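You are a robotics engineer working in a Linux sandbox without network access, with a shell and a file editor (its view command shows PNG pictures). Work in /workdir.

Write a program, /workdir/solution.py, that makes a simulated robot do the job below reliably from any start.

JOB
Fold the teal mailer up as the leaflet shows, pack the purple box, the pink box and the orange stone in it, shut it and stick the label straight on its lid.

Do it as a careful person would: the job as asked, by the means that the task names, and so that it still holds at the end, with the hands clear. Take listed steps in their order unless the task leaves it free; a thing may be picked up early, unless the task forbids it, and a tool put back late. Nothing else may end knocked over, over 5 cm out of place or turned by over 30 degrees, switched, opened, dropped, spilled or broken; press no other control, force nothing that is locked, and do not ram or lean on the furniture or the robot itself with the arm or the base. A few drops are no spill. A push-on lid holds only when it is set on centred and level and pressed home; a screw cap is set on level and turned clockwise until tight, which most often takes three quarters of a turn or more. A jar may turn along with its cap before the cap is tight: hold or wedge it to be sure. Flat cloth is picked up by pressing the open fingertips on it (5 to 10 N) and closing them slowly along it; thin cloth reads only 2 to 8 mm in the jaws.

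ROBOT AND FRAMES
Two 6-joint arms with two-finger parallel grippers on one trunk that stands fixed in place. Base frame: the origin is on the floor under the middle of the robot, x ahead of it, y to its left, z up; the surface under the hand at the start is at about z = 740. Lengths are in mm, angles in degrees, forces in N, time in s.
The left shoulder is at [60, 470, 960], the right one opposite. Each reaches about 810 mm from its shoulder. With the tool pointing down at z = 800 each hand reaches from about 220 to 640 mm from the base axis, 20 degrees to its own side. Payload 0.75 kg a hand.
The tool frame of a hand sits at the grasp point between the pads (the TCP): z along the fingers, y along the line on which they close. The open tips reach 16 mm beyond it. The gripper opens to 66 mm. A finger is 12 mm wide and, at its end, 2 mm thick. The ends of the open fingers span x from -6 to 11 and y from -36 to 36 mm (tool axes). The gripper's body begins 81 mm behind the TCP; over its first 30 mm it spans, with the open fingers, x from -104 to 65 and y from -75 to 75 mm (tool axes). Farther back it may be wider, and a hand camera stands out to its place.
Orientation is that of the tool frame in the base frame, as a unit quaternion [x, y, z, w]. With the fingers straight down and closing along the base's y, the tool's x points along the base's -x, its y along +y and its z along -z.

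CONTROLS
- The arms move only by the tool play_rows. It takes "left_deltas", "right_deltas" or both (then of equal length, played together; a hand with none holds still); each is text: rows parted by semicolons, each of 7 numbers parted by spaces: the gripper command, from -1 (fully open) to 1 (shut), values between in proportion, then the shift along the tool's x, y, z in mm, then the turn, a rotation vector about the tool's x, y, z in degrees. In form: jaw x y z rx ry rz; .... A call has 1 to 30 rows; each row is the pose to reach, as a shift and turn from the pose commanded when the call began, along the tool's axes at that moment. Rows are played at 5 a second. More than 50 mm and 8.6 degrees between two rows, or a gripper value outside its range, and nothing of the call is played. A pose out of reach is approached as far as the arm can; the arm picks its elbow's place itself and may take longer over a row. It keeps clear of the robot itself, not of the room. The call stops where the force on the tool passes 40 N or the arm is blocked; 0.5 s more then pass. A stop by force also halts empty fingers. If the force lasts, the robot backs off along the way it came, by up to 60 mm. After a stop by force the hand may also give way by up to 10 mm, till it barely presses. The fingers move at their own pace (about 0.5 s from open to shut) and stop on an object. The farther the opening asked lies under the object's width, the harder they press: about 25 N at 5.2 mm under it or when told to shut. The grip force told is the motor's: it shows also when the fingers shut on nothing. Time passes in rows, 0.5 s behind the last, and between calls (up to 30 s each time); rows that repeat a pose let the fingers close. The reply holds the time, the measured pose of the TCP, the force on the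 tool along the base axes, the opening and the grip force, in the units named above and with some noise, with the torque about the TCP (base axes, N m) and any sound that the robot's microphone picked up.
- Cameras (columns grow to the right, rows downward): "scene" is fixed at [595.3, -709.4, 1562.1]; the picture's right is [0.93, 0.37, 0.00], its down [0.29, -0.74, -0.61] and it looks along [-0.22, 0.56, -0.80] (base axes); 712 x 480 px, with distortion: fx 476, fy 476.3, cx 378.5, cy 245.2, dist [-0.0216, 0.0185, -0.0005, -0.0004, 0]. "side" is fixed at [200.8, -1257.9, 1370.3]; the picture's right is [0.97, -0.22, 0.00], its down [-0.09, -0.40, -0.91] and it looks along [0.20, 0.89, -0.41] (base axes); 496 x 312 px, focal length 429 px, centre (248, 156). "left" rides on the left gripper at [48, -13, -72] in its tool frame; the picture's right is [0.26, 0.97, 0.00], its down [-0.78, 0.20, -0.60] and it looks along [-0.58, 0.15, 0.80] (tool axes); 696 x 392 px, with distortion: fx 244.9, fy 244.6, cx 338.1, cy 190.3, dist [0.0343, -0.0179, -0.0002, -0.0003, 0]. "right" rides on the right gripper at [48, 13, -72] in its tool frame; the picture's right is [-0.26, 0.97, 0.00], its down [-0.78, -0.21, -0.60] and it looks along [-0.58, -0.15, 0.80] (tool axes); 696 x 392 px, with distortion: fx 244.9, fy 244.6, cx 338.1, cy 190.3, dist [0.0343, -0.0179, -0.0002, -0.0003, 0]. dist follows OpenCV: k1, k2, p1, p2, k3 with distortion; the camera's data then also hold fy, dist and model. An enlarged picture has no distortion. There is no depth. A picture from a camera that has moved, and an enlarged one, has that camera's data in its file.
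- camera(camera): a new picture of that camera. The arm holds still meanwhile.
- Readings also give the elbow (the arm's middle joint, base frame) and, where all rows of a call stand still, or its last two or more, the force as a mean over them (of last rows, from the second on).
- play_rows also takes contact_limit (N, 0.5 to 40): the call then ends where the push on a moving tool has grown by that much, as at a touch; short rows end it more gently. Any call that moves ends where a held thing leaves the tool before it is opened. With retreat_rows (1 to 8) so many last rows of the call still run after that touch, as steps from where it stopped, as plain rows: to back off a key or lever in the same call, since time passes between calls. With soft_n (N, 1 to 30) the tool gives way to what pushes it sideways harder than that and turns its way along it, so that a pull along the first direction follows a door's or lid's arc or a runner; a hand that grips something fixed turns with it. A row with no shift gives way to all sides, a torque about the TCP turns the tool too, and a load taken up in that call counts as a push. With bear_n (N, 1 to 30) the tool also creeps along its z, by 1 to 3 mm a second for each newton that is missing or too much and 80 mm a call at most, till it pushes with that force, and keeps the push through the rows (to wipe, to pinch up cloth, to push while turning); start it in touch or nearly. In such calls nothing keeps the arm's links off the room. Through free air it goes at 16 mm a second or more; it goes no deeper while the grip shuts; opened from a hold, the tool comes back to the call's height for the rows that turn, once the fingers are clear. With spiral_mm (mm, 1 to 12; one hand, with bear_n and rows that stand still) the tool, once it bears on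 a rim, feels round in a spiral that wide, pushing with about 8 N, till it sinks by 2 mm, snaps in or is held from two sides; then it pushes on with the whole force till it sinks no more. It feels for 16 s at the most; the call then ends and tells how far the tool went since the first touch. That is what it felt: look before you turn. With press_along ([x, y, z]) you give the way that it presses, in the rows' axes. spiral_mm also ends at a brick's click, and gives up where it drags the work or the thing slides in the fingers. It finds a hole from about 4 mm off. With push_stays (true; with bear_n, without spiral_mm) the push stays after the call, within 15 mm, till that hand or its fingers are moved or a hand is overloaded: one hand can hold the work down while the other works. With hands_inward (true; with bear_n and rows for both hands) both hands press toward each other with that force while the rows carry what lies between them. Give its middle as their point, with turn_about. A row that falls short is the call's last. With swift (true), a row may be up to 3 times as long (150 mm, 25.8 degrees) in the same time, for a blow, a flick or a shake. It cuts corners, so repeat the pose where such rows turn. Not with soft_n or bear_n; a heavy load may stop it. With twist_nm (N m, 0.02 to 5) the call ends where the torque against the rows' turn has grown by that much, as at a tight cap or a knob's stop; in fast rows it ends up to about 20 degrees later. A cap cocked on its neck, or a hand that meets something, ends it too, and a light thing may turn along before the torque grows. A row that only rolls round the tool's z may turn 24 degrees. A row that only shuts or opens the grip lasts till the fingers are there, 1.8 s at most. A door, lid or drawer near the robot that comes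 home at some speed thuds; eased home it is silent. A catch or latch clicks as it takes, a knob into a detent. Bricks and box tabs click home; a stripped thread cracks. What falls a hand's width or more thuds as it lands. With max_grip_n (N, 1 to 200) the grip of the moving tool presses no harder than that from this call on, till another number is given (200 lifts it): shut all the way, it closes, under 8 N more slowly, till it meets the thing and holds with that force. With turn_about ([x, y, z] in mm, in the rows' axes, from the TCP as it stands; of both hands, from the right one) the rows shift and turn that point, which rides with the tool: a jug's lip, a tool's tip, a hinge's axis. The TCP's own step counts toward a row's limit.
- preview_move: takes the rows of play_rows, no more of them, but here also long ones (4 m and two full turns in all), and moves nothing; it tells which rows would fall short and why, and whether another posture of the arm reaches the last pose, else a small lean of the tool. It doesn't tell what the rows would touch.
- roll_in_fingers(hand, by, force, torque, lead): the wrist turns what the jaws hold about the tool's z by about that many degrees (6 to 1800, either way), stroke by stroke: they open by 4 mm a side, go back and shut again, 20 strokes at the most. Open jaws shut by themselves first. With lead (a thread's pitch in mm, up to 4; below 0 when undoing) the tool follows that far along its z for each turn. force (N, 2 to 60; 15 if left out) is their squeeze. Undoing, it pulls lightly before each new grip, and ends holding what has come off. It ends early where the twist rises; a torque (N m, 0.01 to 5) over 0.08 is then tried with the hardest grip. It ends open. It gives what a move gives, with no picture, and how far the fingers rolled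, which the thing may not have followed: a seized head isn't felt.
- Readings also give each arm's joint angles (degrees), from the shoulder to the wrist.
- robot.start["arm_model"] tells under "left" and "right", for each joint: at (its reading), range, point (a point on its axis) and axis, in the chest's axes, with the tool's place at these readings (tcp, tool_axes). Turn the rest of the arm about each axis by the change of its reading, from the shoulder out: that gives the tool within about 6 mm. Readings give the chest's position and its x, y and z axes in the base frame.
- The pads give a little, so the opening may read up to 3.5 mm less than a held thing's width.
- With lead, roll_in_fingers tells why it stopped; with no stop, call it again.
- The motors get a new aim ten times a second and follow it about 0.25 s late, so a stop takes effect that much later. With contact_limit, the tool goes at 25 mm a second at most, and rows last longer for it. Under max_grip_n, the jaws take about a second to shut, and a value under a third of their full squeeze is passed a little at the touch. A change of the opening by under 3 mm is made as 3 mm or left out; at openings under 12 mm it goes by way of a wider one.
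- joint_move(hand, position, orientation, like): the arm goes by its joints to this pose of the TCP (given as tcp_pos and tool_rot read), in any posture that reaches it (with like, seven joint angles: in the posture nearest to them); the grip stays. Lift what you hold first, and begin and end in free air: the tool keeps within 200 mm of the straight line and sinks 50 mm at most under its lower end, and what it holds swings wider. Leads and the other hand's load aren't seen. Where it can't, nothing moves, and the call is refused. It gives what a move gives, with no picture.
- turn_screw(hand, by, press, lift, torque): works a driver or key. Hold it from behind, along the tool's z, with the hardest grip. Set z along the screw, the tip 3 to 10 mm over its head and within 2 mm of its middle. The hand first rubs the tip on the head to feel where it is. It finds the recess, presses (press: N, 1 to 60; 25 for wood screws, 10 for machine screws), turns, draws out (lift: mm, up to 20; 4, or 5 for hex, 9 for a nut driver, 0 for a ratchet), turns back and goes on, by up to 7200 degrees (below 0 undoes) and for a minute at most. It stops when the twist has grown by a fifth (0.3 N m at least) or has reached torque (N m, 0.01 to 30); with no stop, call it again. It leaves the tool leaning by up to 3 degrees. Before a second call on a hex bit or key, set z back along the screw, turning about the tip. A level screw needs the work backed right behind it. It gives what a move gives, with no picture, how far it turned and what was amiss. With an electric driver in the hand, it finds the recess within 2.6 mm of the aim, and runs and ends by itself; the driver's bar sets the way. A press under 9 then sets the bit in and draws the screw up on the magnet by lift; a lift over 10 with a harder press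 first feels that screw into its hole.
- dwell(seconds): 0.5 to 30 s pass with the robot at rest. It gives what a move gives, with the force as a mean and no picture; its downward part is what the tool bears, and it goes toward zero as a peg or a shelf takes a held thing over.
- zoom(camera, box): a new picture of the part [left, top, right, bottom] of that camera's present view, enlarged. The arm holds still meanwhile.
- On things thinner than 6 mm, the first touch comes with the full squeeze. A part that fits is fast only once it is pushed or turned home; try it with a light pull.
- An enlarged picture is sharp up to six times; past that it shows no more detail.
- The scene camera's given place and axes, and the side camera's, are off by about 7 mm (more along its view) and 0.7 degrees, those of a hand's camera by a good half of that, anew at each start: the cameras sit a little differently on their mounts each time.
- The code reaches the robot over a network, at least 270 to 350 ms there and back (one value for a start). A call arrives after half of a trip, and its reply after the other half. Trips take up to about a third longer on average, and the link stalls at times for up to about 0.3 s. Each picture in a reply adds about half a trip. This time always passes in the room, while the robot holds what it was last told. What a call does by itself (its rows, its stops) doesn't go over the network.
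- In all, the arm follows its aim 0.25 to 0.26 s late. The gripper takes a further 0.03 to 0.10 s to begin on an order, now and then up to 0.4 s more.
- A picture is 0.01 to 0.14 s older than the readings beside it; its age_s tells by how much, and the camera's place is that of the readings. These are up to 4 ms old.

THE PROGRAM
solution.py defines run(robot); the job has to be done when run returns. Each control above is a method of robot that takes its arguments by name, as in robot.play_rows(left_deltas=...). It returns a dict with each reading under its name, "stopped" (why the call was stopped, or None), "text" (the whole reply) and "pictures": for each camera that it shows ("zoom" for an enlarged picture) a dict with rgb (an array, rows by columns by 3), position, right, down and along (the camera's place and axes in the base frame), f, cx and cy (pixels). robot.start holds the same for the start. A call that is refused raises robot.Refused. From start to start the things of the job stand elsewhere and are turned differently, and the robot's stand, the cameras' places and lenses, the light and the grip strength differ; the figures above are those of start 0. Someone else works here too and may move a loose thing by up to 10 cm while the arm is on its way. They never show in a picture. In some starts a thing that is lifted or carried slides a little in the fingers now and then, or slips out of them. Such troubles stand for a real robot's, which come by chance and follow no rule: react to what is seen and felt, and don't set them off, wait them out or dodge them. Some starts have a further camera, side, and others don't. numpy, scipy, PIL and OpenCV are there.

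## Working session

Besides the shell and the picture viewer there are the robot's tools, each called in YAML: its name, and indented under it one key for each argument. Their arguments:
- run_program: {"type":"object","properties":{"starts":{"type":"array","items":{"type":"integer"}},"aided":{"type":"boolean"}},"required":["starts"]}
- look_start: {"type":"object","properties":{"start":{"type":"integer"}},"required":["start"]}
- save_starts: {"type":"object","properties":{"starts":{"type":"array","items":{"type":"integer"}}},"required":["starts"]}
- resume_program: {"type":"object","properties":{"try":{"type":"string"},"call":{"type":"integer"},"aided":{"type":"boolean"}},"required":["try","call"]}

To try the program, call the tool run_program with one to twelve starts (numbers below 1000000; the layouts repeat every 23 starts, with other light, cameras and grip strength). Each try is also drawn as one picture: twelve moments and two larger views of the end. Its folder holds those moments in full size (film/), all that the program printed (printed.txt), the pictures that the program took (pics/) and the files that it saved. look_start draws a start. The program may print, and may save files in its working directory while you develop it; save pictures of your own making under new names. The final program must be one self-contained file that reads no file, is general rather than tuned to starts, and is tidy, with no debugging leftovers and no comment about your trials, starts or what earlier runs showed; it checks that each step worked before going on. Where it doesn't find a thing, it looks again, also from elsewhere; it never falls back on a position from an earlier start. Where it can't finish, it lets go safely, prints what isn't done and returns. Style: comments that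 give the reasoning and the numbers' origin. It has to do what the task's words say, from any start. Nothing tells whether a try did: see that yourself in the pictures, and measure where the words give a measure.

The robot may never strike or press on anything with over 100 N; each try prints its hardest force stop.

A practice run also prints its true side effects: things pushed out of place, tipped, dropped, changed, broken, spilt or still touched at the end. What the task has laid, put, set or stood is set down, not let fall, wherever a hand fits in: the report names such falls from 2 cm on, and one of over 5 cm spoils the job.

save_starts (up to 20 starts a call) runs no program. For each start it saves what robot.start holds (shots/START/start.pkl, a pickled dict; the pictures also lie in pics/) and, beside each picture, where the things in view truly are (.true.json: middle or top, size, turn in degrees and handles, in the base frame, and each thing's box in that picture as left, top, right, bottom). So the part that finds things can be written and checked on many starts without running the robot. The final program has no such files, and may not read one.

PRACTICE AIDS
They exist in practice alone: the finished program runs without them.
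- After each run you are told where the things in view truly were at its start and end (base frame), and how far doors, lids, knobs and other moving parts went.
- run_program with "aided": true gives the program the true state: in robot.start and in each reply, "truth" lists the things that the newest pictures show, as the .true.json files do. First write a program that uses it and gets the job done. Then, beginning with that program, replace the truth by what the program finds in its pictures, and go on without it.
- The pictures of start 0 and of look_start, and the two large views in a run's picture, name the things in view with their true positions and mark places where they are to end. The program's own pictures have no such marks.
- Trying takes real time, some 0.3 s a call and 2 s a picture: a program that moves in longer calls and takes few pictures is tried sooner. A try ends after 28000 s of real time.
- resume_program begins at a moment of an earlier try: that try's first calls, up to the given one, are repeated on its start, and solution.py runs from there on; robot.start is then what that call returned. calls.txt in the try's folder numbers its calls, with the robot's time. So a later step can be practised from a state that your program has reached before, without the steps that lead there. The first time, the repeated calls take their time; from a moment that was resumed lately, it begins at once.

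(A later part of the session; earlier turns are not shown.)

run_program:
  starts: [102,103,104,105,106,107]

```text
start 102: the program ran to its end; ended at 1316 s after 457 calls; force stops 0; side effects: none; picture: runs/155_start102/film.png
truly, at the start (base frame, mm): teal mailer middle [344.0, -70.0, 741.0], turned -93.0 degrees; purple box middle [391.0, 240.0, 748.0], turned 153.0 degrees; teal mailer inside top [348.0, -70.0, 743.0], turned -93.0 degrees; pink box middle [262.0, -416.0, 748.0], turned 25.0 degrees; orange stone middle [324.0, -319.0, 749.0], turned -69.0 degrees; label middle [447.0, -293.0, 815.0], turned -100.0 degrees; teal mailer front wall middle [263.0, -65.0, 741.0], turned to -0.0 degrees (shut 90.0, open 0.0); teal mailer left front ear middle [270.0, 47.0, 741.0], turned to -0.0 degrees (shut 90.0, open 0.0); teal mailer left outer wall middle [351.0, 52.0, 741.0], turned to -0.0 degrees (shut 90.0, open 0.0); teal mailer left wall top middle [353.0, 85.0, 741.0], turned to 0.0 degrees (shut 90.0, open 0.0); teal mailer back wall middle [425.0, -75.0, 741.0], turned to -0.0 degrees (shut 90.0, open 0.0); teal mailer left inner wall middle [355.0, 116.0, 741.0], turned to 0.0 degrees (shut 90.0, open 0.0); teal mailer left back ear middle [430.0, 38.0, 741.0], turned to 0.0 degrees (shut 90.0, open 0.0); teal mailer right front ear middle [257.0, -178.0, 741.0], turned to -0.0 degrees (shut 90.0, open 0.0); teal mailer right outer wall middle [337.0, -192.0, 741.0], turned to -0.0 degrees (shut 90.0, open 0.0); teal mailer right wall top middle [335.0, -225.0, 741.0], turned to 0.0 degrees (shut 90.0, open 0.0)
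truly, at the end (base frame, mm): teal mailer middle [401.0, 129.0, 741.0], turned -105.0 degrees; purple box middle [617.0, 286.0, 748.0], turned -180.0 degrees; teal mailer inside top [404.0, 128.0, 743.0], turned -105.0 degrees; pink box middle [262.0, -416.0, 748.0], turned 25.0 degrees; orange stone middle [393.0, -462.0, 749.0], turned 0.0 degrees; label middle [447.0, -293.0, 815.0], turned -100.0 degrees; teal mailer left inner wall middle [445.0, 298.0, 787.0], turned to 0.8 degrees (shut 90.0, open 0.0); teal mailer left lid wing middle [482.0, 214.0, 851.0], turned to 1.3 degrees (shut 90.0, open 0.0); teal mailer left wall top middle [438.0, 271.0, 771.0], turned to 0.7 degrees (shut 90.0, open 0.0); label feeder middle [483.0, -300.0, 777.0], turned -100.0 degrees; teal mailer left front ear middle [394.0, 224.0, 770.0], turned to 88.9 degrees (shut 90.0, open 0.0); teal mailer left outer wall middle [431.0, 244.0, 756.0], turned to 29.0 degrees (shut 90.0, open 0.0); teal mailer tuck flap middle [459.0, 113.0, 926.0], turned to 0.2 degrees (shut 90.0, open 0.0); teal mailer left back ear middle [453.0, 209.0, 770.0], turned to 87.6 degrees (shut 90.0, open 0.0); teal mailer front wall middle [349.0, 142.0, 770.0], turned to 87.8 degrees (shut 90.0, open 0.0); teal mailer lid middle [456.0, 114.0, 850.0], turned to -0.1 degrees (shut 90.0, open 0.0)
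truly, parts that move: teal mailer front wall turns from 90 (shut) to 0 (open) degrees: -0 at the start, -0 to 134.6 on the way, 87.8 at the end; teal mailer left front ear turns from 90 (shut) to 0 (open) degrees: -0 at the start, -1.1 to 172 on the way, 88.9 at the end; teal mailer left outer wall turns from 90 (shut) to 0 (open) degrees: -0 at the start, -0 to 76.7 on the way, 29 at the end; teal mailer left wall top turns from 90 (shut) to 0 (open) degrees: 0 at the start, 0 to 7.4 on the way, 0.7 at the end; teal mailer back wall turns from 90 (shut) to 0 (open) degrees: -0 at the start, -0.1 to 92.6 on the way, 87.4 at the end; teal mailer left inner wall turns from 90 (shut) to 0 (open) degrees: 0 at the start, 0 to 6.6 on the way, 0.8 at the end; teal mailer left back ear turns from 90 (shut) to 0 (open) degrees: 0 at the start, 0 to 169.4 on the way, 87.6 at the end; teal mailer right front ear turns from 90 (shut) to 0 (open) degrees: -0 at the start, -1.1 to 165.5 on the way, 89.4 at the end
While raising the walls and rolling the sides: the mailer is not to be seen in the shape that it should have.
While raising the walls and rolling the sides: the left hand has no room to roll the side.
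While raising the walls and rolling the sides: the left hand has no room to roll the side.
While raising the walls and rolling the sides: the left hand has no room to roll the side.
While raising the walls and rolling the sides: the left hand has no room to roll the side.
While raising the walls and rolling the sides: the left hand has no room to roll the side.
While raising the walls and rolling the sides: the left hand has no room to roll the side.
While raising the walls and rolling the sides: the left hand has no room to roll the side.
Not done: raising the walls and rolling the sides; placing the tray; packing the purple box; packing the pink box; packing the orange stone; placing the packed tray; folding the lid's right wing; folding the lid's left wing; folding the flap; shutting the lid; laying the label on the lid; pressing the label on.

start 103: the program ran to its end; ended at 1624 s after 571 calls; force stops 0; side effects: none; picture: runs/155_start103/film.png
truly, at the start (base frame, mm): teal mailer middle [446.0, 135.0, 741.0], turned 117.0 degrees; purple box middle [401.0, 390.0, 748.0], turned 118.0 degrees; teal mailer inside top [442.0, 134.0, 743.0], turned 117.0 degrees; pink box middle [369.0, -229.0, 748.0], turned 36.0 degrees; orange stone middle [436.0, -375.0, 749.0], turned -9.0 degrees; label middle [542.0, -172.0, 815.0], turned -80.0 degrees; teal mailer back wall middle [373.0, 99.0, 741.0], turned to -0.0 degrees (shut 90.0, open 0.0); teal mailer right back ear middle [324.0, 201.0, 741.0], turned to 0.0 degrees (shut 90.0, open 0.0); teal mailer right outer wall middle [391.0, 245.0, 741.0], turned to -0.0 degrees (shut 90.0, open 0.0); teal mailer lid middle [301.0, 63.0, 741.0], turned to -0.0 degrees (shut 90.0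, open 0.0); teal mailer front wall middle [519.0, 172.0, 741.0], turned to 0.0 degrees (shut 90.0, open 0.0); teal mailer right wall top middle [377.0, 274.0, 741.0], turned to 0.0 degrees (shut 90.0, open 0.0); teal mailer right lid wing middle [255.0, 156.0, 741.0], turned to 0.0 degrees (shut 90.0, open 0.0); teal mailer left back ear middle [425.0, -1.0, 741.0], turned to 0.0 degrees (shut 90.0, open 0.0); teal mailer right front ear middle [467.0, 272.0, 741.0], turned to -0.0 degrees (shut 90.0, open 0.0); teal mailer left outer wall middle [501.0, 26.0, 741.0], turned to -0.0 degrees (shut 90.0, open 0.0)
truly, at the end (base frame, mm): teal mailer middle [384.0, 32.0, 741.0], turned -90.0 degrees; purple box middle [391.0, 29.0, 751.0], turned 89.0 degrees; teal mailer inside top [388.0, 32.0, 743.0], turned -90.0 degrees; pink box middle [392.0, -5.0, 767.0], turned 179.0 degrees; orange stone middle [390.0, 60.0, 768.0], turned -91.0 degrees; label middle [383.0, 10.0, 799.0], turned -92.0 degrees; teal mailer left wall top middle [385.0, 123.0, 799.0], turned to 92.2 degrees (shut 90.0, open 0.0); teal mailer left front ear middle [355.0, 123.0, 769.0], turned to 89.4 degrees (shut 90.0, open 0.0); teal mailer left outer wall middle [385.0, 126.0, 771.0], turned to 89.5 degrees (shut 90.0, open 0.0); teal mailer left inner wall middle [385.0, 119.0, 771.0], turned to 87.1 degrees (shut 90.0, open 0.0); teal mailer left lid wing middle [386.0, 114.0, 776.0], turned to 90.6 degrees (shut 90.0, open 0.0); teal mailer left back ear middle [414.0, 122.0, 769.0], turned to 89.5 degrees (shut 90.0, open 0.0); teal mailer right wall top middle [384.0, -58.0, 800.0], turned to 87.6 degrees (shut 90.0, open 0.0); teal mailer right front ear middle [354.0, -58.0, 769.0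], turned to 89.4 degrees (shut 90.0, open 0.0); teal mailer right outer wall middle [384.0, -61.0, 771.0], turned to 89.5 degrees (shut 90.0, open 0.0); teal mailer right inner wall middle [384.0, -54.0, 771.0], turned to 91.6 degrees (shut 90.0, open 0.0)
truly, parts that move: teal mailer back wall turns from 90 (shut) to 0 (open) degrees: -0 at the start, -0.1 to 92.6 on the way, 91.1 at the end; teal mailer right back ear turns from 90 (shut) to 0 (open) degrees: 0 at the start, 0 to 171.8 on the way, 89.5 at the end; teal mailer right outer wall turns from 90 (shut) to 0 (open) degrees: -0 at the start, -0.1 to 90.4 on the way, 89.5 at the end; teal mailer lid turns from 90 (shut) to 0 (open) degrees: -0 at the start, -1.9 to 91.5 on the way, 91.5 at the end; teal mailer front wall turns from 90 (shut) to 0 (open) degrees: 0 at the start, 0 to 137.5 on the way, 89.3 at the end; teal mailer right wall top turns from 90 (shut) to 0 (open) degrees: 0 at the start, 0 to 98.4 on the way, 87.6 at the end; teal mailer right lid wing turns from 90 (shut) to 0 (open) degrees: 0 at the start, 0 to 170.9 on the way, 89.1 at the end; teal mailer left back ear turns from 90 (shut) to 0 (open) degrees: 0 at the start, 0 to 169.1 on the way, 89.5 at the end
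While folding the front: the front has not stayed up.
The mailer is folded, packed, shut and labelled.

start 104: the program ran to its end; ended at 1634 s after 585 calls; force stops 1, the hardest at 40 N; side effects: none; picture: runs/155_start104/film.png
truly, at the start (base frame, mm): teal mailer middle [325.0, -34.0, 741.0], turned -79.0 degrees; purple box middle [369.0, 262.0, 748.0], turned 164.0 degrees; teal mailer inside top [329.0, -33.0, 743.0], turned -79.0 degrees; pink box middle [334.0, -389.0, 748.0], turned -89.0 degrees; orange stone middle [340.0, -503.0, 749.0], turned -156.0 degrees; label middle [474.0, -346.0, 815.0], turned -102.0 degrees; teal mailer front wall middle [245.0, -49.0, 741.0], turned to -0.0 degrees (shut 90.0, open 0.0); teal mailer left front ear middle [225.0, 62.0, 741.0], turned to -0.0 degrees (shut 90.0, open 0.0); teal mailer right front ear middle [267.0, -159.0, 741.0], turned to -0.0 degrees (shut 90.0, open 0.0); teal mailer left outer wall middle [302.0, 87.0, 741.0], turned to -0.0 degrees (shut 90.0, open 0.0); teal mailer back wall middle [405.0, -18.0, 741.0], turned to -0.0 degrees (shut 90.0, open 0.0); teal mailer right outer wall middle [348.0, -154.0, 741.0], turned to -0.0 degrees (shut 90.0, open 0.0); teal mailer left wall top middle [296.0, 119.0, 741.0], turned to 0.0 degrees (shut 90.0, open 0.0); teal mailer right wall top middle [354.0, -186.0, 741.0], turned to 0.0 degrees (shut 90.0, open 0.0); teal mailer left back ear middle [383.0, 92.0, 741.0], turned to 0.0 degrees (shut 90.0, open 0.0); teal mailer right back ear middle [425.0, -129.0, 741.0], turned to 0.0 degrees (shut 90.0, open 0.0)
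truly, at the end (base frame, mm): teal mailer middle [386.0, -3.0, 741.0], turned -85.0 degrees; purple box middle [394.0, -9.0, 751.0], turned 95.0 degrees; teal mailer inside top [390.0, -2.0, 743.0], turned -85.0 degrees; pink box middle [396.0, -39.0, 767.0], turned -176.0 degrees; orange stone middle [391.0, 27.0, 768.0], turned 92.0 degrees; label middle [386.0, -21.0, 799.0], turned -84.0 degrees; label feeder middle [510.0, -354.0, 777.0], turned -102.0 degrees; teal mailer right wall top middle [394.0, -93.0, 799.0], turned to 91.5 degrees (shut 90.0, open 0.0); teal mailer left wall top middle [378.0, 87.0, 800.0], turned to 88.8 degrees (shut 90.0, open 0.0); teal mailer right front ear middle [364.0, -95.0, 769.0], turned to 89.4 degrees (shut 90.0, open 0.0); teal mailer right outer wall middle [394.0, -96.0, 771.0], turned to 89.5 degrees (shut 90.0, open 0.0); teal mailer left outer wall middle [377.0, 90.0, 771.0], turned to 89.5 degrees (shut 90.0, open 0.0); teal mailer left front ear middle [348.0, 84.0, 769.0], turned to 89.4 degrees (shut 90.0, open 0.0); teal mailer right inner wall middle [393.0, -89.0, 771.0], turned to 87.8 degrees (shut 90.0, open 0.0); teal mailer right lid wing middle [394.0, -85.0, 776.0], turned to 88.9 degrees (shut 90.0, open 0.0); teal mailer left inner wall middle [378.0, 83.0, 771.0], turned to 90.5 degrees (shut 90.0, open 0.0)
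truly, parts that move: teal mailer front wall turns from 90 (shut) to 0 (open) degrees: -0 at the start, -0 to 129.5 on the way, 89.3 at the end; teal mailer left front ear turns from 90 (shut) to 0 (open) degrees: -0 at the start, -0 to 172 on the way, 89.4 at the end; teal mailer right front ear turns from 90 (shut) to 0 (open) degrees: -0 at the start, -0 to 169.4 on the way, 89.4 at the end; teal mailer left outer wall turns from 90 (shut) to 0 (open) degrees: -0 at the start, -0 to 90.4 on the way, 89.5 at the end; teal mailer back wall turns from 90 (shut) to 0 (open) degrees: -0 at the start, -0.1 to 91.3 on the way, 91.1 at the end; teal mailer right outer wall turns from 90 (shut) to 0 (open) degrees: -0 at the start, -0 to 90.4 on the way, 89.5 at the end; teal mailer left wall top turns from 90 (shut) to 0 (open) degrees: 0 at the start, -0.6 to 98.6 on the way, 88.8 at the end; teal mailer right wall top turns from 90 (shut) to 0 (open) degrees: 0 at the start, 0 to 96.2 on the way, 91.5 at the end
While raising the walls and rolling the sides: the right arm stopped short: stopped in row 12 (right hand): the force on the tool passed its limit at 40 N (the readings are from after the stop); the commanded pose is now the measured one.
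The mailer is folded, packed, shut and labelled.

start 105: the program ran to its end; ended at 1690 s after 601 calls; force stops 0; side effects: none; picture: runs/155_start105/film.png
truly, at the start (base frame, mm): teal mailer middle [348.0, 19.0, 741.0], turned -62.0 degrees; purple box middle [394.0, 367.0, 748.0], turned 179.0 degrees; teal mailer inside top [352.0, 21.0, 743.0], turned -62.0 degrees; pink box middle [472.0, -389.0, 748.0], turned 47.0 degrees; orange stone middle [338.0, -230.0, 749.0], turned -71.0 degrees; label middle [494.0, -239.0, 815.0], turned -88.0 degrees; label feeder middle [531.0, -237.0, 777.0], turned -88.0 degrees; teal mailer right inner wall middle [436.0, -145.0, 741.0], turned to 0.0 degrees (shut 90.0, open 0.0); mailer leaflet middle [717.0, -277.0, 873.0], turned -90.0 degrees; teal mailer right wall top middle [421.0, -117.0, 741.0], turned to 0.0 degrees (shut 90.0, open 0.0); teal mailer front wall middle [277.0, -19.0, 741.0], turned to -0.0 degrees (shut 90.0, open 0.0); teal mailer left front ear middle [224.0, 81.0, 741.0], turned to -0.0 degrees (shut 90.0, open 0.0); teal mailer left outer wall middle [291.0, 128.0, 741.0], turned to -0.0 degrees (shut 90.0, open 0.0); teal mailer left wall top middle [275.0, 156.0, 741.0], turned to 0.0 degrees (shut 90.0, open 0.0); teal mailer right outer wall middle [406.0, -89.0, 741.0], turned to -0.0 degrees (shut 90.0, open 0.0); teal mailer right front ear middle [331.0, -118.0, 741.0], turned to -0.0 degrees (shut 90.0, open 0.0)
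truly, at the end (base frame, mm): teal mailer middle [381.0, 0.0, 741.0], turned -89.0 degrees; purple box middle [389.0, -4.0, 751.0], turned 91.0 degrees; teal mailer inside top [385.0, 0.0, 743.0], turned -89.0 degrees; pink box middle [388.0, -33.0, 767.0], turned 1.0 degrees; orange stone middle [389.0, 30.0, 768.0], turned 90.0 degrees; label middle [379.0, -19.0, 799.0], turned -91.0 degrees; label feeder middle [531.0, -237.0, 777.0], turned -88.0 degrees; teal mailer right wall top middle [382.0, -90.0, 800.0], turned to 90.3 degrees (shut 90.0, open 0.0); teal mailer left wall top middle [380.0, 90.0, 800.0], turned to 90.3 degrees (shut 90.0, open 0.0); teal mailer right front ear middle [352.0, -91.0, 769.0], turned to 89.4 degrees (shut 90.0, open 0.0); teal mailer left front ear middle [350.0, 90.0, 769.0], turned to 89.4 degrees (shut 90.0, open 0.0); teal mailer right outer wall middle [382.0, -94.0, 771.0], turned to 89.5 degrees (shut 90.0, open 0.0); teal mailer left outer wall middle [380.0, 93.0, 771.0], turned to 89.5 degrees (shut 90.0, open 0.0); teal mailer right inner wall middle [381.0, -87.0, 771.0], turned to 89.0 degrees (shut 90.0, open 0.0); teal mailer right lid wing middle [382.0, -83.0, 776.0], turned to 88.9 degrees (shut 90.0, open 0.0); teal mailer left inner wall middle [380.0, 86.0, 771.0], turned to 89.0 degrees (shut 90.0, open 0.0)
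truly, parts that move: teal mailer right inner wall turns from 90 (shut) to 0 (open) degrees: 0 at the start, 0 to 110.1 on the way, 89 at the end; teal mailer right wall top turns from 90 (shut) to 0 (open) degrees: 0 at the start, 0 to 99.2 on the way, 90.3 at the end; teal mailer front wall turns from 90 (shut) to 0 (open) degrees: -0 at the start, -0 to 134.9 on the way, 89.3 at the end; teal mailer left front ear turns from 90 (shut) to 0 (open) degrees: -0 at the start, -1.3 to 169 on the way, 89.4 at the end; teal mailer left outer wall turns from 90 (shut) to 0 (open) degrees: -0 at the start, -0.1 to 90.4 on the way, 89.5 at the end; teal mailer left wall top turns from 90 (shut) to 0 (open) degrees: 0 at the start, 0 to 99.1 on the way, 90.3 at the end; teal mailer right outer wall turns from 90 (shut) to 0 (open) degrees: -0 at the start, -3 to 90.4 on the way, 89.5 at the end; teal mailer right front ear turns from 90 (shut) to 0 (open) degrees: -0 at the start, -1.3 to 162 on the way, 89.4 at the end
While folding the back ear R: the orange stone is not in the jaws.
The mailer is folded, packed, shut and labelled.

start 106: the program ran to its end; ended at 1736 s after 620 calls; force stops 0; side effects: none; picture: runs/155_start106/film.png
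truly, at the start (base frame, mm): teal mailer middle [290.0, 113.0, 741.0], turned -97.0 degrees; purple box middle [358.0, 374.0, 748.0], turned 8.0 degrees; teal mailer inside top [294.0, 112.0, 743.0], turned -97.0 degrees; pink box middle [250.0, -313.0, 748.0], turned 132.0 degrees; orange stone middle [405.0, -95.0, 749.0], turned 164.0 degrees; label middle [346.0, -230.0, 815.0], turned -98.0 degrees; teal mailer left back ear middle [383.0, 216.0, 741.0], turned to 0.0 degrees (shut 90.0, open 0.0); teal mailer back wall middle [371.0, 104.0, 741.0], turned to -0.0 degrees (shut 90.0, open 0.0); teal mailer left outer wall middle [304.0, 235.0, 741.0], turned to -0.0 degrees (shut 90.0, open 0.0); teal mailer left lid wing middle [463.0, 197.0, 741.0], turned to 0.0 degrees (shut 90.0, open 0.0); teal mailer left wall top middle [308.0, 267.0, 741.0], turned to 0.0 degrees (shut 90.0, open 0.0); teal mailer lid middle [451.0, 94.0, 741.0], turned to -0.0 degrees (shut 90.0, open 0.0); teal mailer left inner wall middle [312.0, 298.0, 741.0], turned to 0.0 degrees (shut 90.0, open 0.0); teal mailer left front ear middle [223.0, 234.0, 741.0], turned to -0.0 degrees (shut 90.0, open 0.0); teal mailer front wall middle [209.0, 122.0, 741.0], turned to -0.0 degrees (shut 90.0, open 0.0); teal mailer tuck flap middle [526.0, 86.0, 741.0], turned to -0.0 degrees (shut 90.0, open 0.0)
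truly, at the end (base frame, mm): teal mailer middle [390.0, 6.0, 741.0], turned -86.0 degrees; purple box middle [400.0, 1.0, 751.0], turned -86.0 degrees; teal mailer inside top [394.0, 6.0, 743.0], turned -86.0 degrees; pink box middle [402.0, -32.0, 767.0], turned 3.0 degrees; orange stone middle [397.0, 33.0, 768.0], turned -85.0 degrees; label middle [391.0, -14.0, 799.0], turned -86.0 degrees; label feeder middle [383.0, -235.0, 777.0], turned -98.0 degrees; teal mailer left wall top middle [384.0, 96.0, 799.0], turned to 94.2 degrees (shut 90.0, open 0.0); teal mailer right wall top middle [397.0, -84.0, 800.0], turned to 88.4 degrees (shut 90.0, open 0.0); mailer leaflet middle [618.0, -227.0, 873.0], turned -90.0 degrees; teal mailer right front ear middle [367.0, -86.0, 769.0], turned to 89.4 degrees (shut 90.0, open 0.0); teal mailer left front ear middle [354.0, 94.0, 769.0], turned to 89.5 degrees (shut 90.0, open 0.0); teal mailer left outer wall middle [383.0, 99.0, 771.0], turned to 89.5 degrees (shut 90.0, open 0.0); teal mailer right outer wall middle [397.0, -87.0, 771.0], turned to 89.5 degrees (shut 90.0, open 0.0); teal mailer left inner wall middle [384.0, 92.0, 771.0], turned to 85.1 degrees (shut 90.0, open 0.0); teal mailer left lid wing middle [385.0, 88.0, 776.0], turned to 89.4 degrees (shut 90.0, open 0.0)
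truly, parts that move: teal mailer left back ear turns from 90 (shut) to 0 (open) degrees: 0 at the start, 0 to 169.9 on the way, 89.5 at the end; teal mailer back wall turns from 90 (shut) to 0 (open) degrees: -0 at the start, -5.8 to 92.6 on the way, 91.1 at the end; teal mailer left outer wall turns from 90 (shut) to 0 (open) degrees: -0 at the start, -0 to 90.4 on the way, 89.5 at the end; teal mailer left lid wing turns from 90 (shut) to 0 (open) degrees: 0 at the start, 0 to 171.1 on the way, 89.4 at the end; teal mailer left wall top turns from 90 (shut) to 0 (open) degrees: 0 at the start, -0.3 to 99.1 on the way, 94.2 at the end; teal mailer lid turns from 90 (shut) to 0 (open) degrees: -0 at the start, -1.8 to 91.5 on the way, 91.5 at the end; teal mailer left inner wall turns from 90 (shut) to 0 (open) degrees: 0 at the start, -0.2 to 104.5 on the way, 85.1 at the end; teal mailer left front ear turns from 90 (shut) to 0 (open) degrees: -0 at the start, -6.5 to 167.9 on the way, 89.5 at the end
While folding the back ear R: the back ear R has not stayed up.
While folding the front: the front has not stayed up.
The mailer is folded, packed, shut and labelled.

start 107: the program ran to its end; ended at 1693 s after 621 calls; force stops 0; side effects: none; picture: runs/155_start107/film.png
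truly, at the start (base frame, mm): teal mailer middle [362.0, 59.0, 741.0], turned -66.0 degrees; purple box middle [357.0, 342.0, 748.0], turned 98.0 degrees; teal mailer inside top [366.0, 61.0, 743.0], turned -66.0 degrees; pink box middle [302.0, -375.0, 748.0], turned -5.0 degrees; orange stone middle [325.0, -241.0, 749.0], turned -36.0 degrees; label middle [490.0, -303.0, 815.0], turned -64.0 degrees; teal mailer left back ear middle [389.0, 195.0, 741.0], turned to 0.0 degrees (shut 90.0, open 0.0); teal mailer back wall middle [437.0, 93.0, 741.0], turned to -0.0 degrees (shut 90.0, open 0.0); teal mailer left outer wall middle [312.0, 171.0, 741.0], turned to -0.0 degrees (shut 90.0, open 0.0); teal mailer left lid wing middle [467.0, 220.0, 741.0], turned to 0.0 degrees (shut 90.0, open 0.0); teal mailer left wall top middle [299.0, 201.0, 741.0], turned to 0.0 degrees (shut 90.0, open 0.0); teal mailer lid middle [510.0, 126.0, 741.0], turned to -0.0 degrees (shut 90.0, open 0.0); teal mailer left inner wall middle [286.0, 229.0, 741.0], turned to 0.0 degrees (shut 90.0, open 0.0); teal mailer left front ear middle [243.0, 129.0, 741.0], turned to -0.0 degrees (shut 90.0, open 0.0); teal mailer front wall middle [289.0, 26.0, 741.0], turned to -0.0 degrees (shut 90.0, open 0.0); teal mailer right back ear middle [482.0, -10.0, 741.0], turned to 0.0 degrees (shut 90.0, open 0.0)
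truly, at the end (base frame, mm): teal mailer middle [387.0, 56.0, 741.0], turned -88.0 degrees; purple box middle [394.0, 53.0, 751.0], turned 92.0 degrees; teal mailer inside top [391.0, 56.0, 743.0], turned -88.0 degrees; pink box middle [392.0, 20.0, 767.0], turned -178.0 degrees; orange stone middle [395.0, 86.0, 768.0], turned 93.0 degrees; label middle [388.0, 30.0, 799.0], turned -90.0 degrees; teal mailer left wall top middle [384.0, 146.0, 799.0], turned to 92.1 degrees (shut 90.0, open 0.0); label feeder middle [524.0, -287.0, 777.0], turned -64.0 degrees; teal mailer left front ear middle [354.0, 145.0, 769.0], turned to 89.4 degrees (shut 90.0, open 0.0); teal mailer left outer wall middle [384.0, 149.0, 771.0], turned to 89.5 degrees (shut 90.0, open 0.0); teal mailer left lid wing middle [385.0, 138.0, 776.0], turned to 88.9 degrees (shut 90.0, open 0.0); teal mailer left inner wall middle [384.0, 142.0, 771.0], turned to 87.2 degrees (shut 90.0, open 0.0); teal mailer left back ear middle [413.0, 147.0, 769.0], turned to 89.5 degrees (shut 90.0, open 0.0); teal mailer lid middle [387.0, 56.0, 797.0], turned to 91.5 degrees (shut 90.0, open 0.0); teal mailer front wall middle [334.0, 54.0, 770.0], turned to 89.3 degrees (shut 90.0, open 0.0); teal mailer tuck flap middle [337.0, 54.0, 769.0], turned to 88.1 degrees (shut 90.0, open 0.0)
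truly, parts that move: teal mailer left back ear turns from 90 (shut) to 0 (open) degrees: 0 at the start, 0 to 172 on the way, 89.5 at the end; teal mailer back wall turns from 90 (shut) to 0 (open) degrees: -0 at the start, -0 to 92.6 on the way, 91.1 at the end; teal mailer left outer wall turns from 90 (shut) to 0 (open) degrees: -0 at the start, -0 to 90.4 on the way, 89.5 at the end; teal mailer left lid wing turns from 90 (shut) to 0 (open) degrees: 0 at the start, 0 to 166 on the way, 88.9 at the end; teal mailer left wall top turns from 90 (shut) to 0 (open) degrees: 0 at the start, -1.4 to 99 on the way, 92.1 at the end; teal mailer lid turns from 90 (shut) to 0 (open) degrees: -0 at the start, -2 to 91.5 on the way, 91.5 at the end; teal mailer left inner wall turns from 90 (shut) to 0 (open) degrees: 0 at the start, -1.3 to 109.7 on the way, 87.2 at the end; teal mailer left front ear turns from 90 (shut) to 0 (open) degrees: -0 at the start, -0 to 172 on the way, 89.4 at the end
While packing the orange stone: the orange stone is not in the jaws.
While packing the orange stone: the right arm stopped short: stopped in row 3 (right hand): the held thing left the tool; the commanded pose is now the measured one.
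While packing the orange stone: the right arm stopped short: stopped in row 4 (right hand): the held thing left the tool; the commanded pose is now the measured one.
While packing the orange stone: the right arm stopped short: stopped in row 3 (right hand): the held thing left the tool; the commanded pose is now the measured one.
The mailer is folded, packed, shut and labelled.
```

```bash
cd /workdir; ls runs/155_start102/pics | tail -60 | tr '\n' ' '; echo; sed -n 380,460p runs/155_start102/calls.txt | awk '{printf "%s:%s:%s ",$1,$2,substr($4,1,4)}'; cat src/e_survey.py; sed -n 1,91p src/k_job.py
```

```text
327_left.json 327_left.png 329_right.json 329_right.png 345_right.json 345_right.png 356_right.json 356_right.png 359_right.json 359_right.png 361_right.json 361_right.png 366_left.json 366_left.png 368_right.json 368_right.png 378_right.json 378_right.png 392_right.json 392_right.png 405_right.json 405_right.png 418_left.json 418_left.png 424_left.json 424_left.png 426_right.json 426_right.png 434_left.json 434_left.png 440_left.json 440_left.png 442_right.json 442_right.png 448_left.json 448_left.png 455_left.json 455_left.png 457_right.json 457_right.png 463_left.json 463_left.png 470_left.json 470_left.png 472_right.json 472_right.png 478_left.json 478_left.png 484_left.json 484_left.png 486_right.json 486_right.png 494_left.json 494_left.png 500_left.json 500_left.png 502_right.json 502_right.png 508_left.json 508_left.png 
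380:1068.9:play 381:1070.5:play 382:1070.9:came 383:1074.3:play 384:1077.7:play 385:1081.4:play 386:1088.1:play 387:1091.8:play 388:1092.2:came 389:1096.8:play 390:1097.2:came 391:1109.5:play 392:1111.3:play 393:1113.2:play 394:1114.8:play 395:1116.4:play 396:1116.7:came 397:1120.2:play 398:1123.4:play 399:1127.2:play 400:1133.7:play 401:1137.2:play 402:1137.6:came 403:1142.1:play 404:1142.5:came 405:1154.1:play 406:1155.7:play 407:1158.0:play 408:1159.8:play 409:1161.4:play 410:1161.7:came 411:1165.3:play 412:1168.5:play 413:1172.2:play 414:1178.9:play 415:1182.5:play 416:1182.8:came 417:1187.4:play 418:1187.8:came 419:1199.5:play 420:1201.2:play 421:1203.0:play 422:1204.9:play 423:1206.5:play 424:1206.8:came 425:1210.2:play 426:1213.5:play 427:1217.2:play 428:1223.9:play 429:1227.4:play 430:1227.8:came 431:1232.4:play 432:1232.8:came 433:1245.3:play 434:1247.0:play 435:1248.2:play 436:1250.0:play 437:1251.9:play 438:1253.5:play 439:1253.8:came 440:1257.2:play 441:1260.5:play 442:1264.2:play 443:1271.0:play 444:1274.7:play 445:1275.0:came 446:1279.5:play 447:1279.9:came 448:1291.2:play 449:1292.8:play 450:1294.7:play 451:1296.6:play 452:1298.1:play 453:1298.5:came 454:1302.0:play 455:1305.2:play 456:1308.9:play 457:1315.4:play 

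# ---------------------------------------------------------------- getting to know the scene

def finger_mask(arm, view):
    """Where a hand's fingers may show in its picture, with 12 pixels to spare for the camera's seat."""
    mask, finger = np.zeros(view.card.shape, np.uint8), FINGER.points + (0, arm.opening / 2, 0)
    for s in (1, -1):
        pixels = view.project(finger * (1, s, 1) + TIP, arm.lens, arm.lens_axes)
        cv2.fillConvexPoly(mask, cv2.convexHull(np.clip(pixels, -3000, 3000).astype(np.int32)), 1)
    return cv2.dilate(mask, np.ones((25, 25), np.uint8)) > 0


class Surveyor(Hands):
    def __init__(self, robot):
        super().__init__(robot)
        self.white = {}          # how grey looks to each hand camera
        self.table = None        # its near right and far left corner

    def look(self, camera):
        view = View(self.call("camera", camera=camera)["pictures"][camera], self.white.get(camera, 1.0))
        if camera in SIDES:
            arm = self.arms[camera]
            view.readings = camera, arm.q.copy(), arm.way.copy()
            view.p, view.R = arm.camera_pose(arm.q)
            view.fingers = finger_mask(arm, view)
        return view

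    def peer_ways(self, side, target, distance, slant):
        """Ways to look at a spot from so many degrees off the vertical. It shows in the part of the picture that the open fingers leave free."""
        arm = self.arms[side]
        out = unit((target - arm.points[0]) * (1, 1, 0))
        for lean, roll, more in itertools.product((-10, 0, 15, 30, 45), range(-180, 180, 20), (0, 60, 120)):
            R = tool_axes(out * sind(lean) - UP * cosd(lean), cross(UP, out)) @ about_z(roll)
            sight = R @ arm.lens_axes @ vec(0, -sind(15), cosd(15))
            cost = abs(np.degrees(np.arccos(-sight[2])) - slant) / 2 + slant * abs(roll) / 400 + more / 6
            yield cost, [(target - (distance + more) * sight + R @ (TIP - arm.lens), R, OPEN)]

    def peer(self, side, target, distance, slant=0):
        self.travel(side, *self.choose(side, self.peer_ways(side, target, distance, slant), self.around(side), "look"))
        return self.look(side)

    def overlook(self, distance):
        """Pictures of the whole table from above."""
        views = []
        for side in SIDES:
            self.park(other_side(side))
            views += [self.peer(side, vec(x, y * self.arms[side].sign, TABLE), distance) for x, y in ((350, 420), (520, 370), (520, 130), (330, 130))]
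        self.park(side)
        return views

    def take_stock(self, views):
        """Note where the things stand. Returns the names of those that these views do not show."""
        for side in SIDES:
            own = [view for view in views if view.readings[0] == side]
            for view in own:
                view.p, view.R = self.arms[side].camera_pose(view.readings[1], way=view.readings[2])
            self.white[side] = grey_of(own, self.mailer)
            for view in own:
                view.balance(self.white[side])
        self.table = find_table(views, self.mailer)
        found = {name: find_goods(views, name, self.table) for name in GOODS}
        found["label"] = max((find_label(view, self.table) for view in views), key=lambda f: f[1])
        found["leaflet"] = find_leaflet(views)
        self.things.update({name: thing for name, (thing, score) in found.items() if score > FOUND})
        if "label" in self.things:
            self.things["feeder"] = feeder_of(self.things["label"])
        return [name for name in (*GOODS, "label") if name not in self.things]

    def calibrate_arm(self, side, sightings, seats):
        """Look at the flat blank from postures like those of the work, and fit the arm's errors to what is seen."""
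        arm, views, misfit = self.arms[side], [], []
        middle = self.mailer.at(0, 20, 0)
        out = unit((middle - arm.points[0]) * (1, 1, 0))
        across = cross(UP, out) * arm.sign
        # How far short of the blank's middle and how high the fingertips are, their lean out and across, and their roll.
        for short, height, lean, slant, roll in ((90, 230, 5, 0, 0), (60, 150, 15, -20, 40), (60, 110, 35, -25, 0), (20, 110, 35, 25, 10),
                                                 (50, 120, 10, 30, -50), (40, 100, 25, 0, -100), (100, 90, 0, 0, 50)):
            R = tool_axes(out * np.tan(np.radians(lean)) + across * np.tan(np.radians(slant)) - UP, cross(UP, out)) @ about_z(arm.sign * roll)
            ways = [(abs(more), [(middle - out * (short + more) + UP * height, R, OPEN)]) for more in range(-60, 200, 20)]
            stations = self.best(side, ways, self.around(side), 40)[1]
            if stations:
                self.travel(side, stations[0])
                views.append(self.look(side))
                self.sight(arm, views[-1], sightings)
                if len(views) >= 3:
                    seats[side] = camera_seat(arm, views)
                self.mailer, misfit = calibrate(self.arms, self.mailer, sightings, seats)
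        self.park(side)
        # The error model explains sightings of a blank that lay still to about one sigma.
        if sum(s.side == side for s in sightings) < max(5, len(views) - 1) or max(misfit) > 3:
            raise Trouble(f"the {side} hand's pictures of the blank do not agree")

    def sight(self, arm, view, sightings):
        """Work out from the flat blank's outline where this picture was taken."""
        wide = sum(s.side == arm.side for s in sightings) < 3
        tries = [self.mailer] + ([find_blank([view])[0]] if wide else [])
        fits = [(fit_mailer(m, [view], {}, (12, 4), (40, 28, 20, 14, 8, 5, 3, 3) if wide else (20, 14, 8, 5, 3, 3)), m) for m in tries]
        (_, poses, fit), placed = max(fits, key=lambda f: f[0][2]["good"])
        if fit["good"] >= 60 and fit["share"] > 0.6:
            sightings.append(Sighting(arm, placed, poses[0], fit["information"]))

    def survey(self):
        """Find everything roughly, so as to keep clear of it; calibrate the arms on the blank; then find it exactly."""
        for side in SIDES:
            self.anchor(side)
        views = self.overlook(480)
        self.mailer = find_blank(views)[0]
        self.take_stock(views)
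        sightings, seats = [], {}
        for side in SIDES:
            self.calibrate_arm(side, sightings, seats)
        self.things = {}
        missing = self.take_stock(views)
        for distance in (400, 540):
            missing = missing and self.take_stock(self.overlook(distance))
        if missing:
            raise Trouble(f"the {missing[0]} is nowhere to be seen")

    def locate(self, *creases, sides=SIDES):
        """Find the mailer again with these hands' cameras. Any angle is allowed for the named creases."""
        for distance, slant in ((340, 45), (380, 25), (460, 0)):
            views = [self.peer(side, self.mailer.at(0, 30, 30), distance, slant) for side in sides]
            for mailer in (self.mailer, None):
                mailer, fit = match_mailer(mailer or search_mailer(self.mailer, views), views, creases)
                if fit["share"] > 0.6 and fit["good"] > 50:
                    self.mailer = mailer
                    return
        raise Trouble("the mailer is not to be seen in the shape that it should have")


# ---------------------------------------------------------------- the job

class Job(Labeller):
    def plan_finish(self, mailer):
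        """The cost of all the work on the lid and the label."""
        total = 0
        for side in ("right", "left"):
            total += self.plan_wing(mailer, side)[0] if total < np.inf else 0
            mailer = mailer.folded({"wing " + TAG_OF[side]: 92})
        for plan, shape in ((lambda m: self.plan_lid(m, flap_ways), {}), (lambda m: self.plan_lid(m, shut_ways), {"flap": 52}),
                            (self.plan_label, CLOSED)):
            total += plan(mailer.folded(shape))[0] if total < np.inf else 0
        return total,

    def place_tray(self):
        """Best is a place that suits the rest of the job too, so that the packed box need not be moved again."""
        def plan(mailer):
            cost = self.plan_packing(mailer)
            return cost + (min(self.plan_finish(mailer)[0], 220) if cost < np.inf else 0),

        self.staged(plan, "pack the box", 200)

    def place_packed_tray(self):
        self.things = {name: thing for name, thing in self.things.items() if name not in GOODS}      # they ride along
        self.staged(self.plan_finish, "finish the box", 190)

    def steps(self):
        """What is done, how, and which creases have to be measured anew if it goes wrong."""
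        steps = [("finding the things", self.survey, None),
                 ("folding up a first ear", self.make_handle, ["back ear L", "back ear R"])]
        steps += [(f"folding the {name}", partial(self.crease, name), [name])
                  for name in ("back ear L", "back ear R", "front", "front ear L", "front ear R", "outer L", "outer R")]
        steps += [("fetching the goods", self.fetch, []),
                  ("raising the walls and rolling the sides", self.build_tray, ["back", "front", *branch("outer L"), *branch("outer R")]),
                  ("placing the tray", self.place_tray, [])]
        steps += [(f"packing the {name}", partial(self.pack, name), []) for name in BERTHS]
        steps += [("placing the packed tray", self.place_packed_tray, [])]
        steps += [(f"folding the lid's {side} wing", partial(self.fold_wing, side), ["wing " + TAG_OF[side]]) for side in ("right", "left")]
        return steps + [("folding the flap", self.fold_flap, ["flap"]), ("shutting the lid", self.shut, ["lid", "flap"]),
                        ("laying the label on the lid", self.lay_label, []), ("pressing the label on", self.smooth, [])]

    def withdraw(self):
        """Set down what is carried, let go, and take both hands up and aside."""
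        for side, arm in self.arms.items():
            tip, R = arm.tip()
            try:
                if self.load and arm.jaw == SHUT and arm.opening > 10:
                    self.go(side, [(vec(*tip[:2], TABLE + 6), R)], step=10, free=False, contact_limit=12)
            except (Trouble, self.robot.Refused):
                pass         # it has touched down
        self.load = None
        for side, arm in self.arms.items():
            here = arm.tip() + (jaw_for(arm.opening + 20 * (arm.opening > 1)),)
            try:
                if here[0][2] < TABLE + 230:
                    self.go(side, [here] * 3 + [backed(here, 50), raised(backed(here, 50), 30)], step=12, free=False, max_grip_n=200)
            except (Trouble, self.robot.Refused):
                pass         # it is as far back as it reaches
        if self.mailer and not self.mailer.locked():
            self.mailer = self.mailer.folded({name: min(self.mailer.angles[name], rest) for name, rest in (("back", 46), ("front", 72))})
        for side in SIDES:
            try:
                self.park(side)
            except (Trouble, self.robot.Refused):
                pass         # it stays where it was stopped

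    def attempt(self, words, step, creases):
        """Do a step, trying again as often as bad luck can explain. Returns whether it has worked."""
        for count in range(8):
            try:
                if count and creases is not None:
                    self.locate(*creases)
                step()
                return True
            except Exception as trouble:       # a refused call, or a fit that a bad picture upsets, is met in the same way
                print(f"While {words}: {trouble}.")
                self.withdraw()
        return False


def run(robot):
    job = Job(robot)
    steps = job.steps()
    for k, step in enumerate(steps):
        if not job.attempt(*step):
            print("Not done:", "; ".join(words for words, _, _ in steps[k:]) + ".")
            return
    job.withdraw()
    print("The mailer is folded, packed, shut and labelled.")
```

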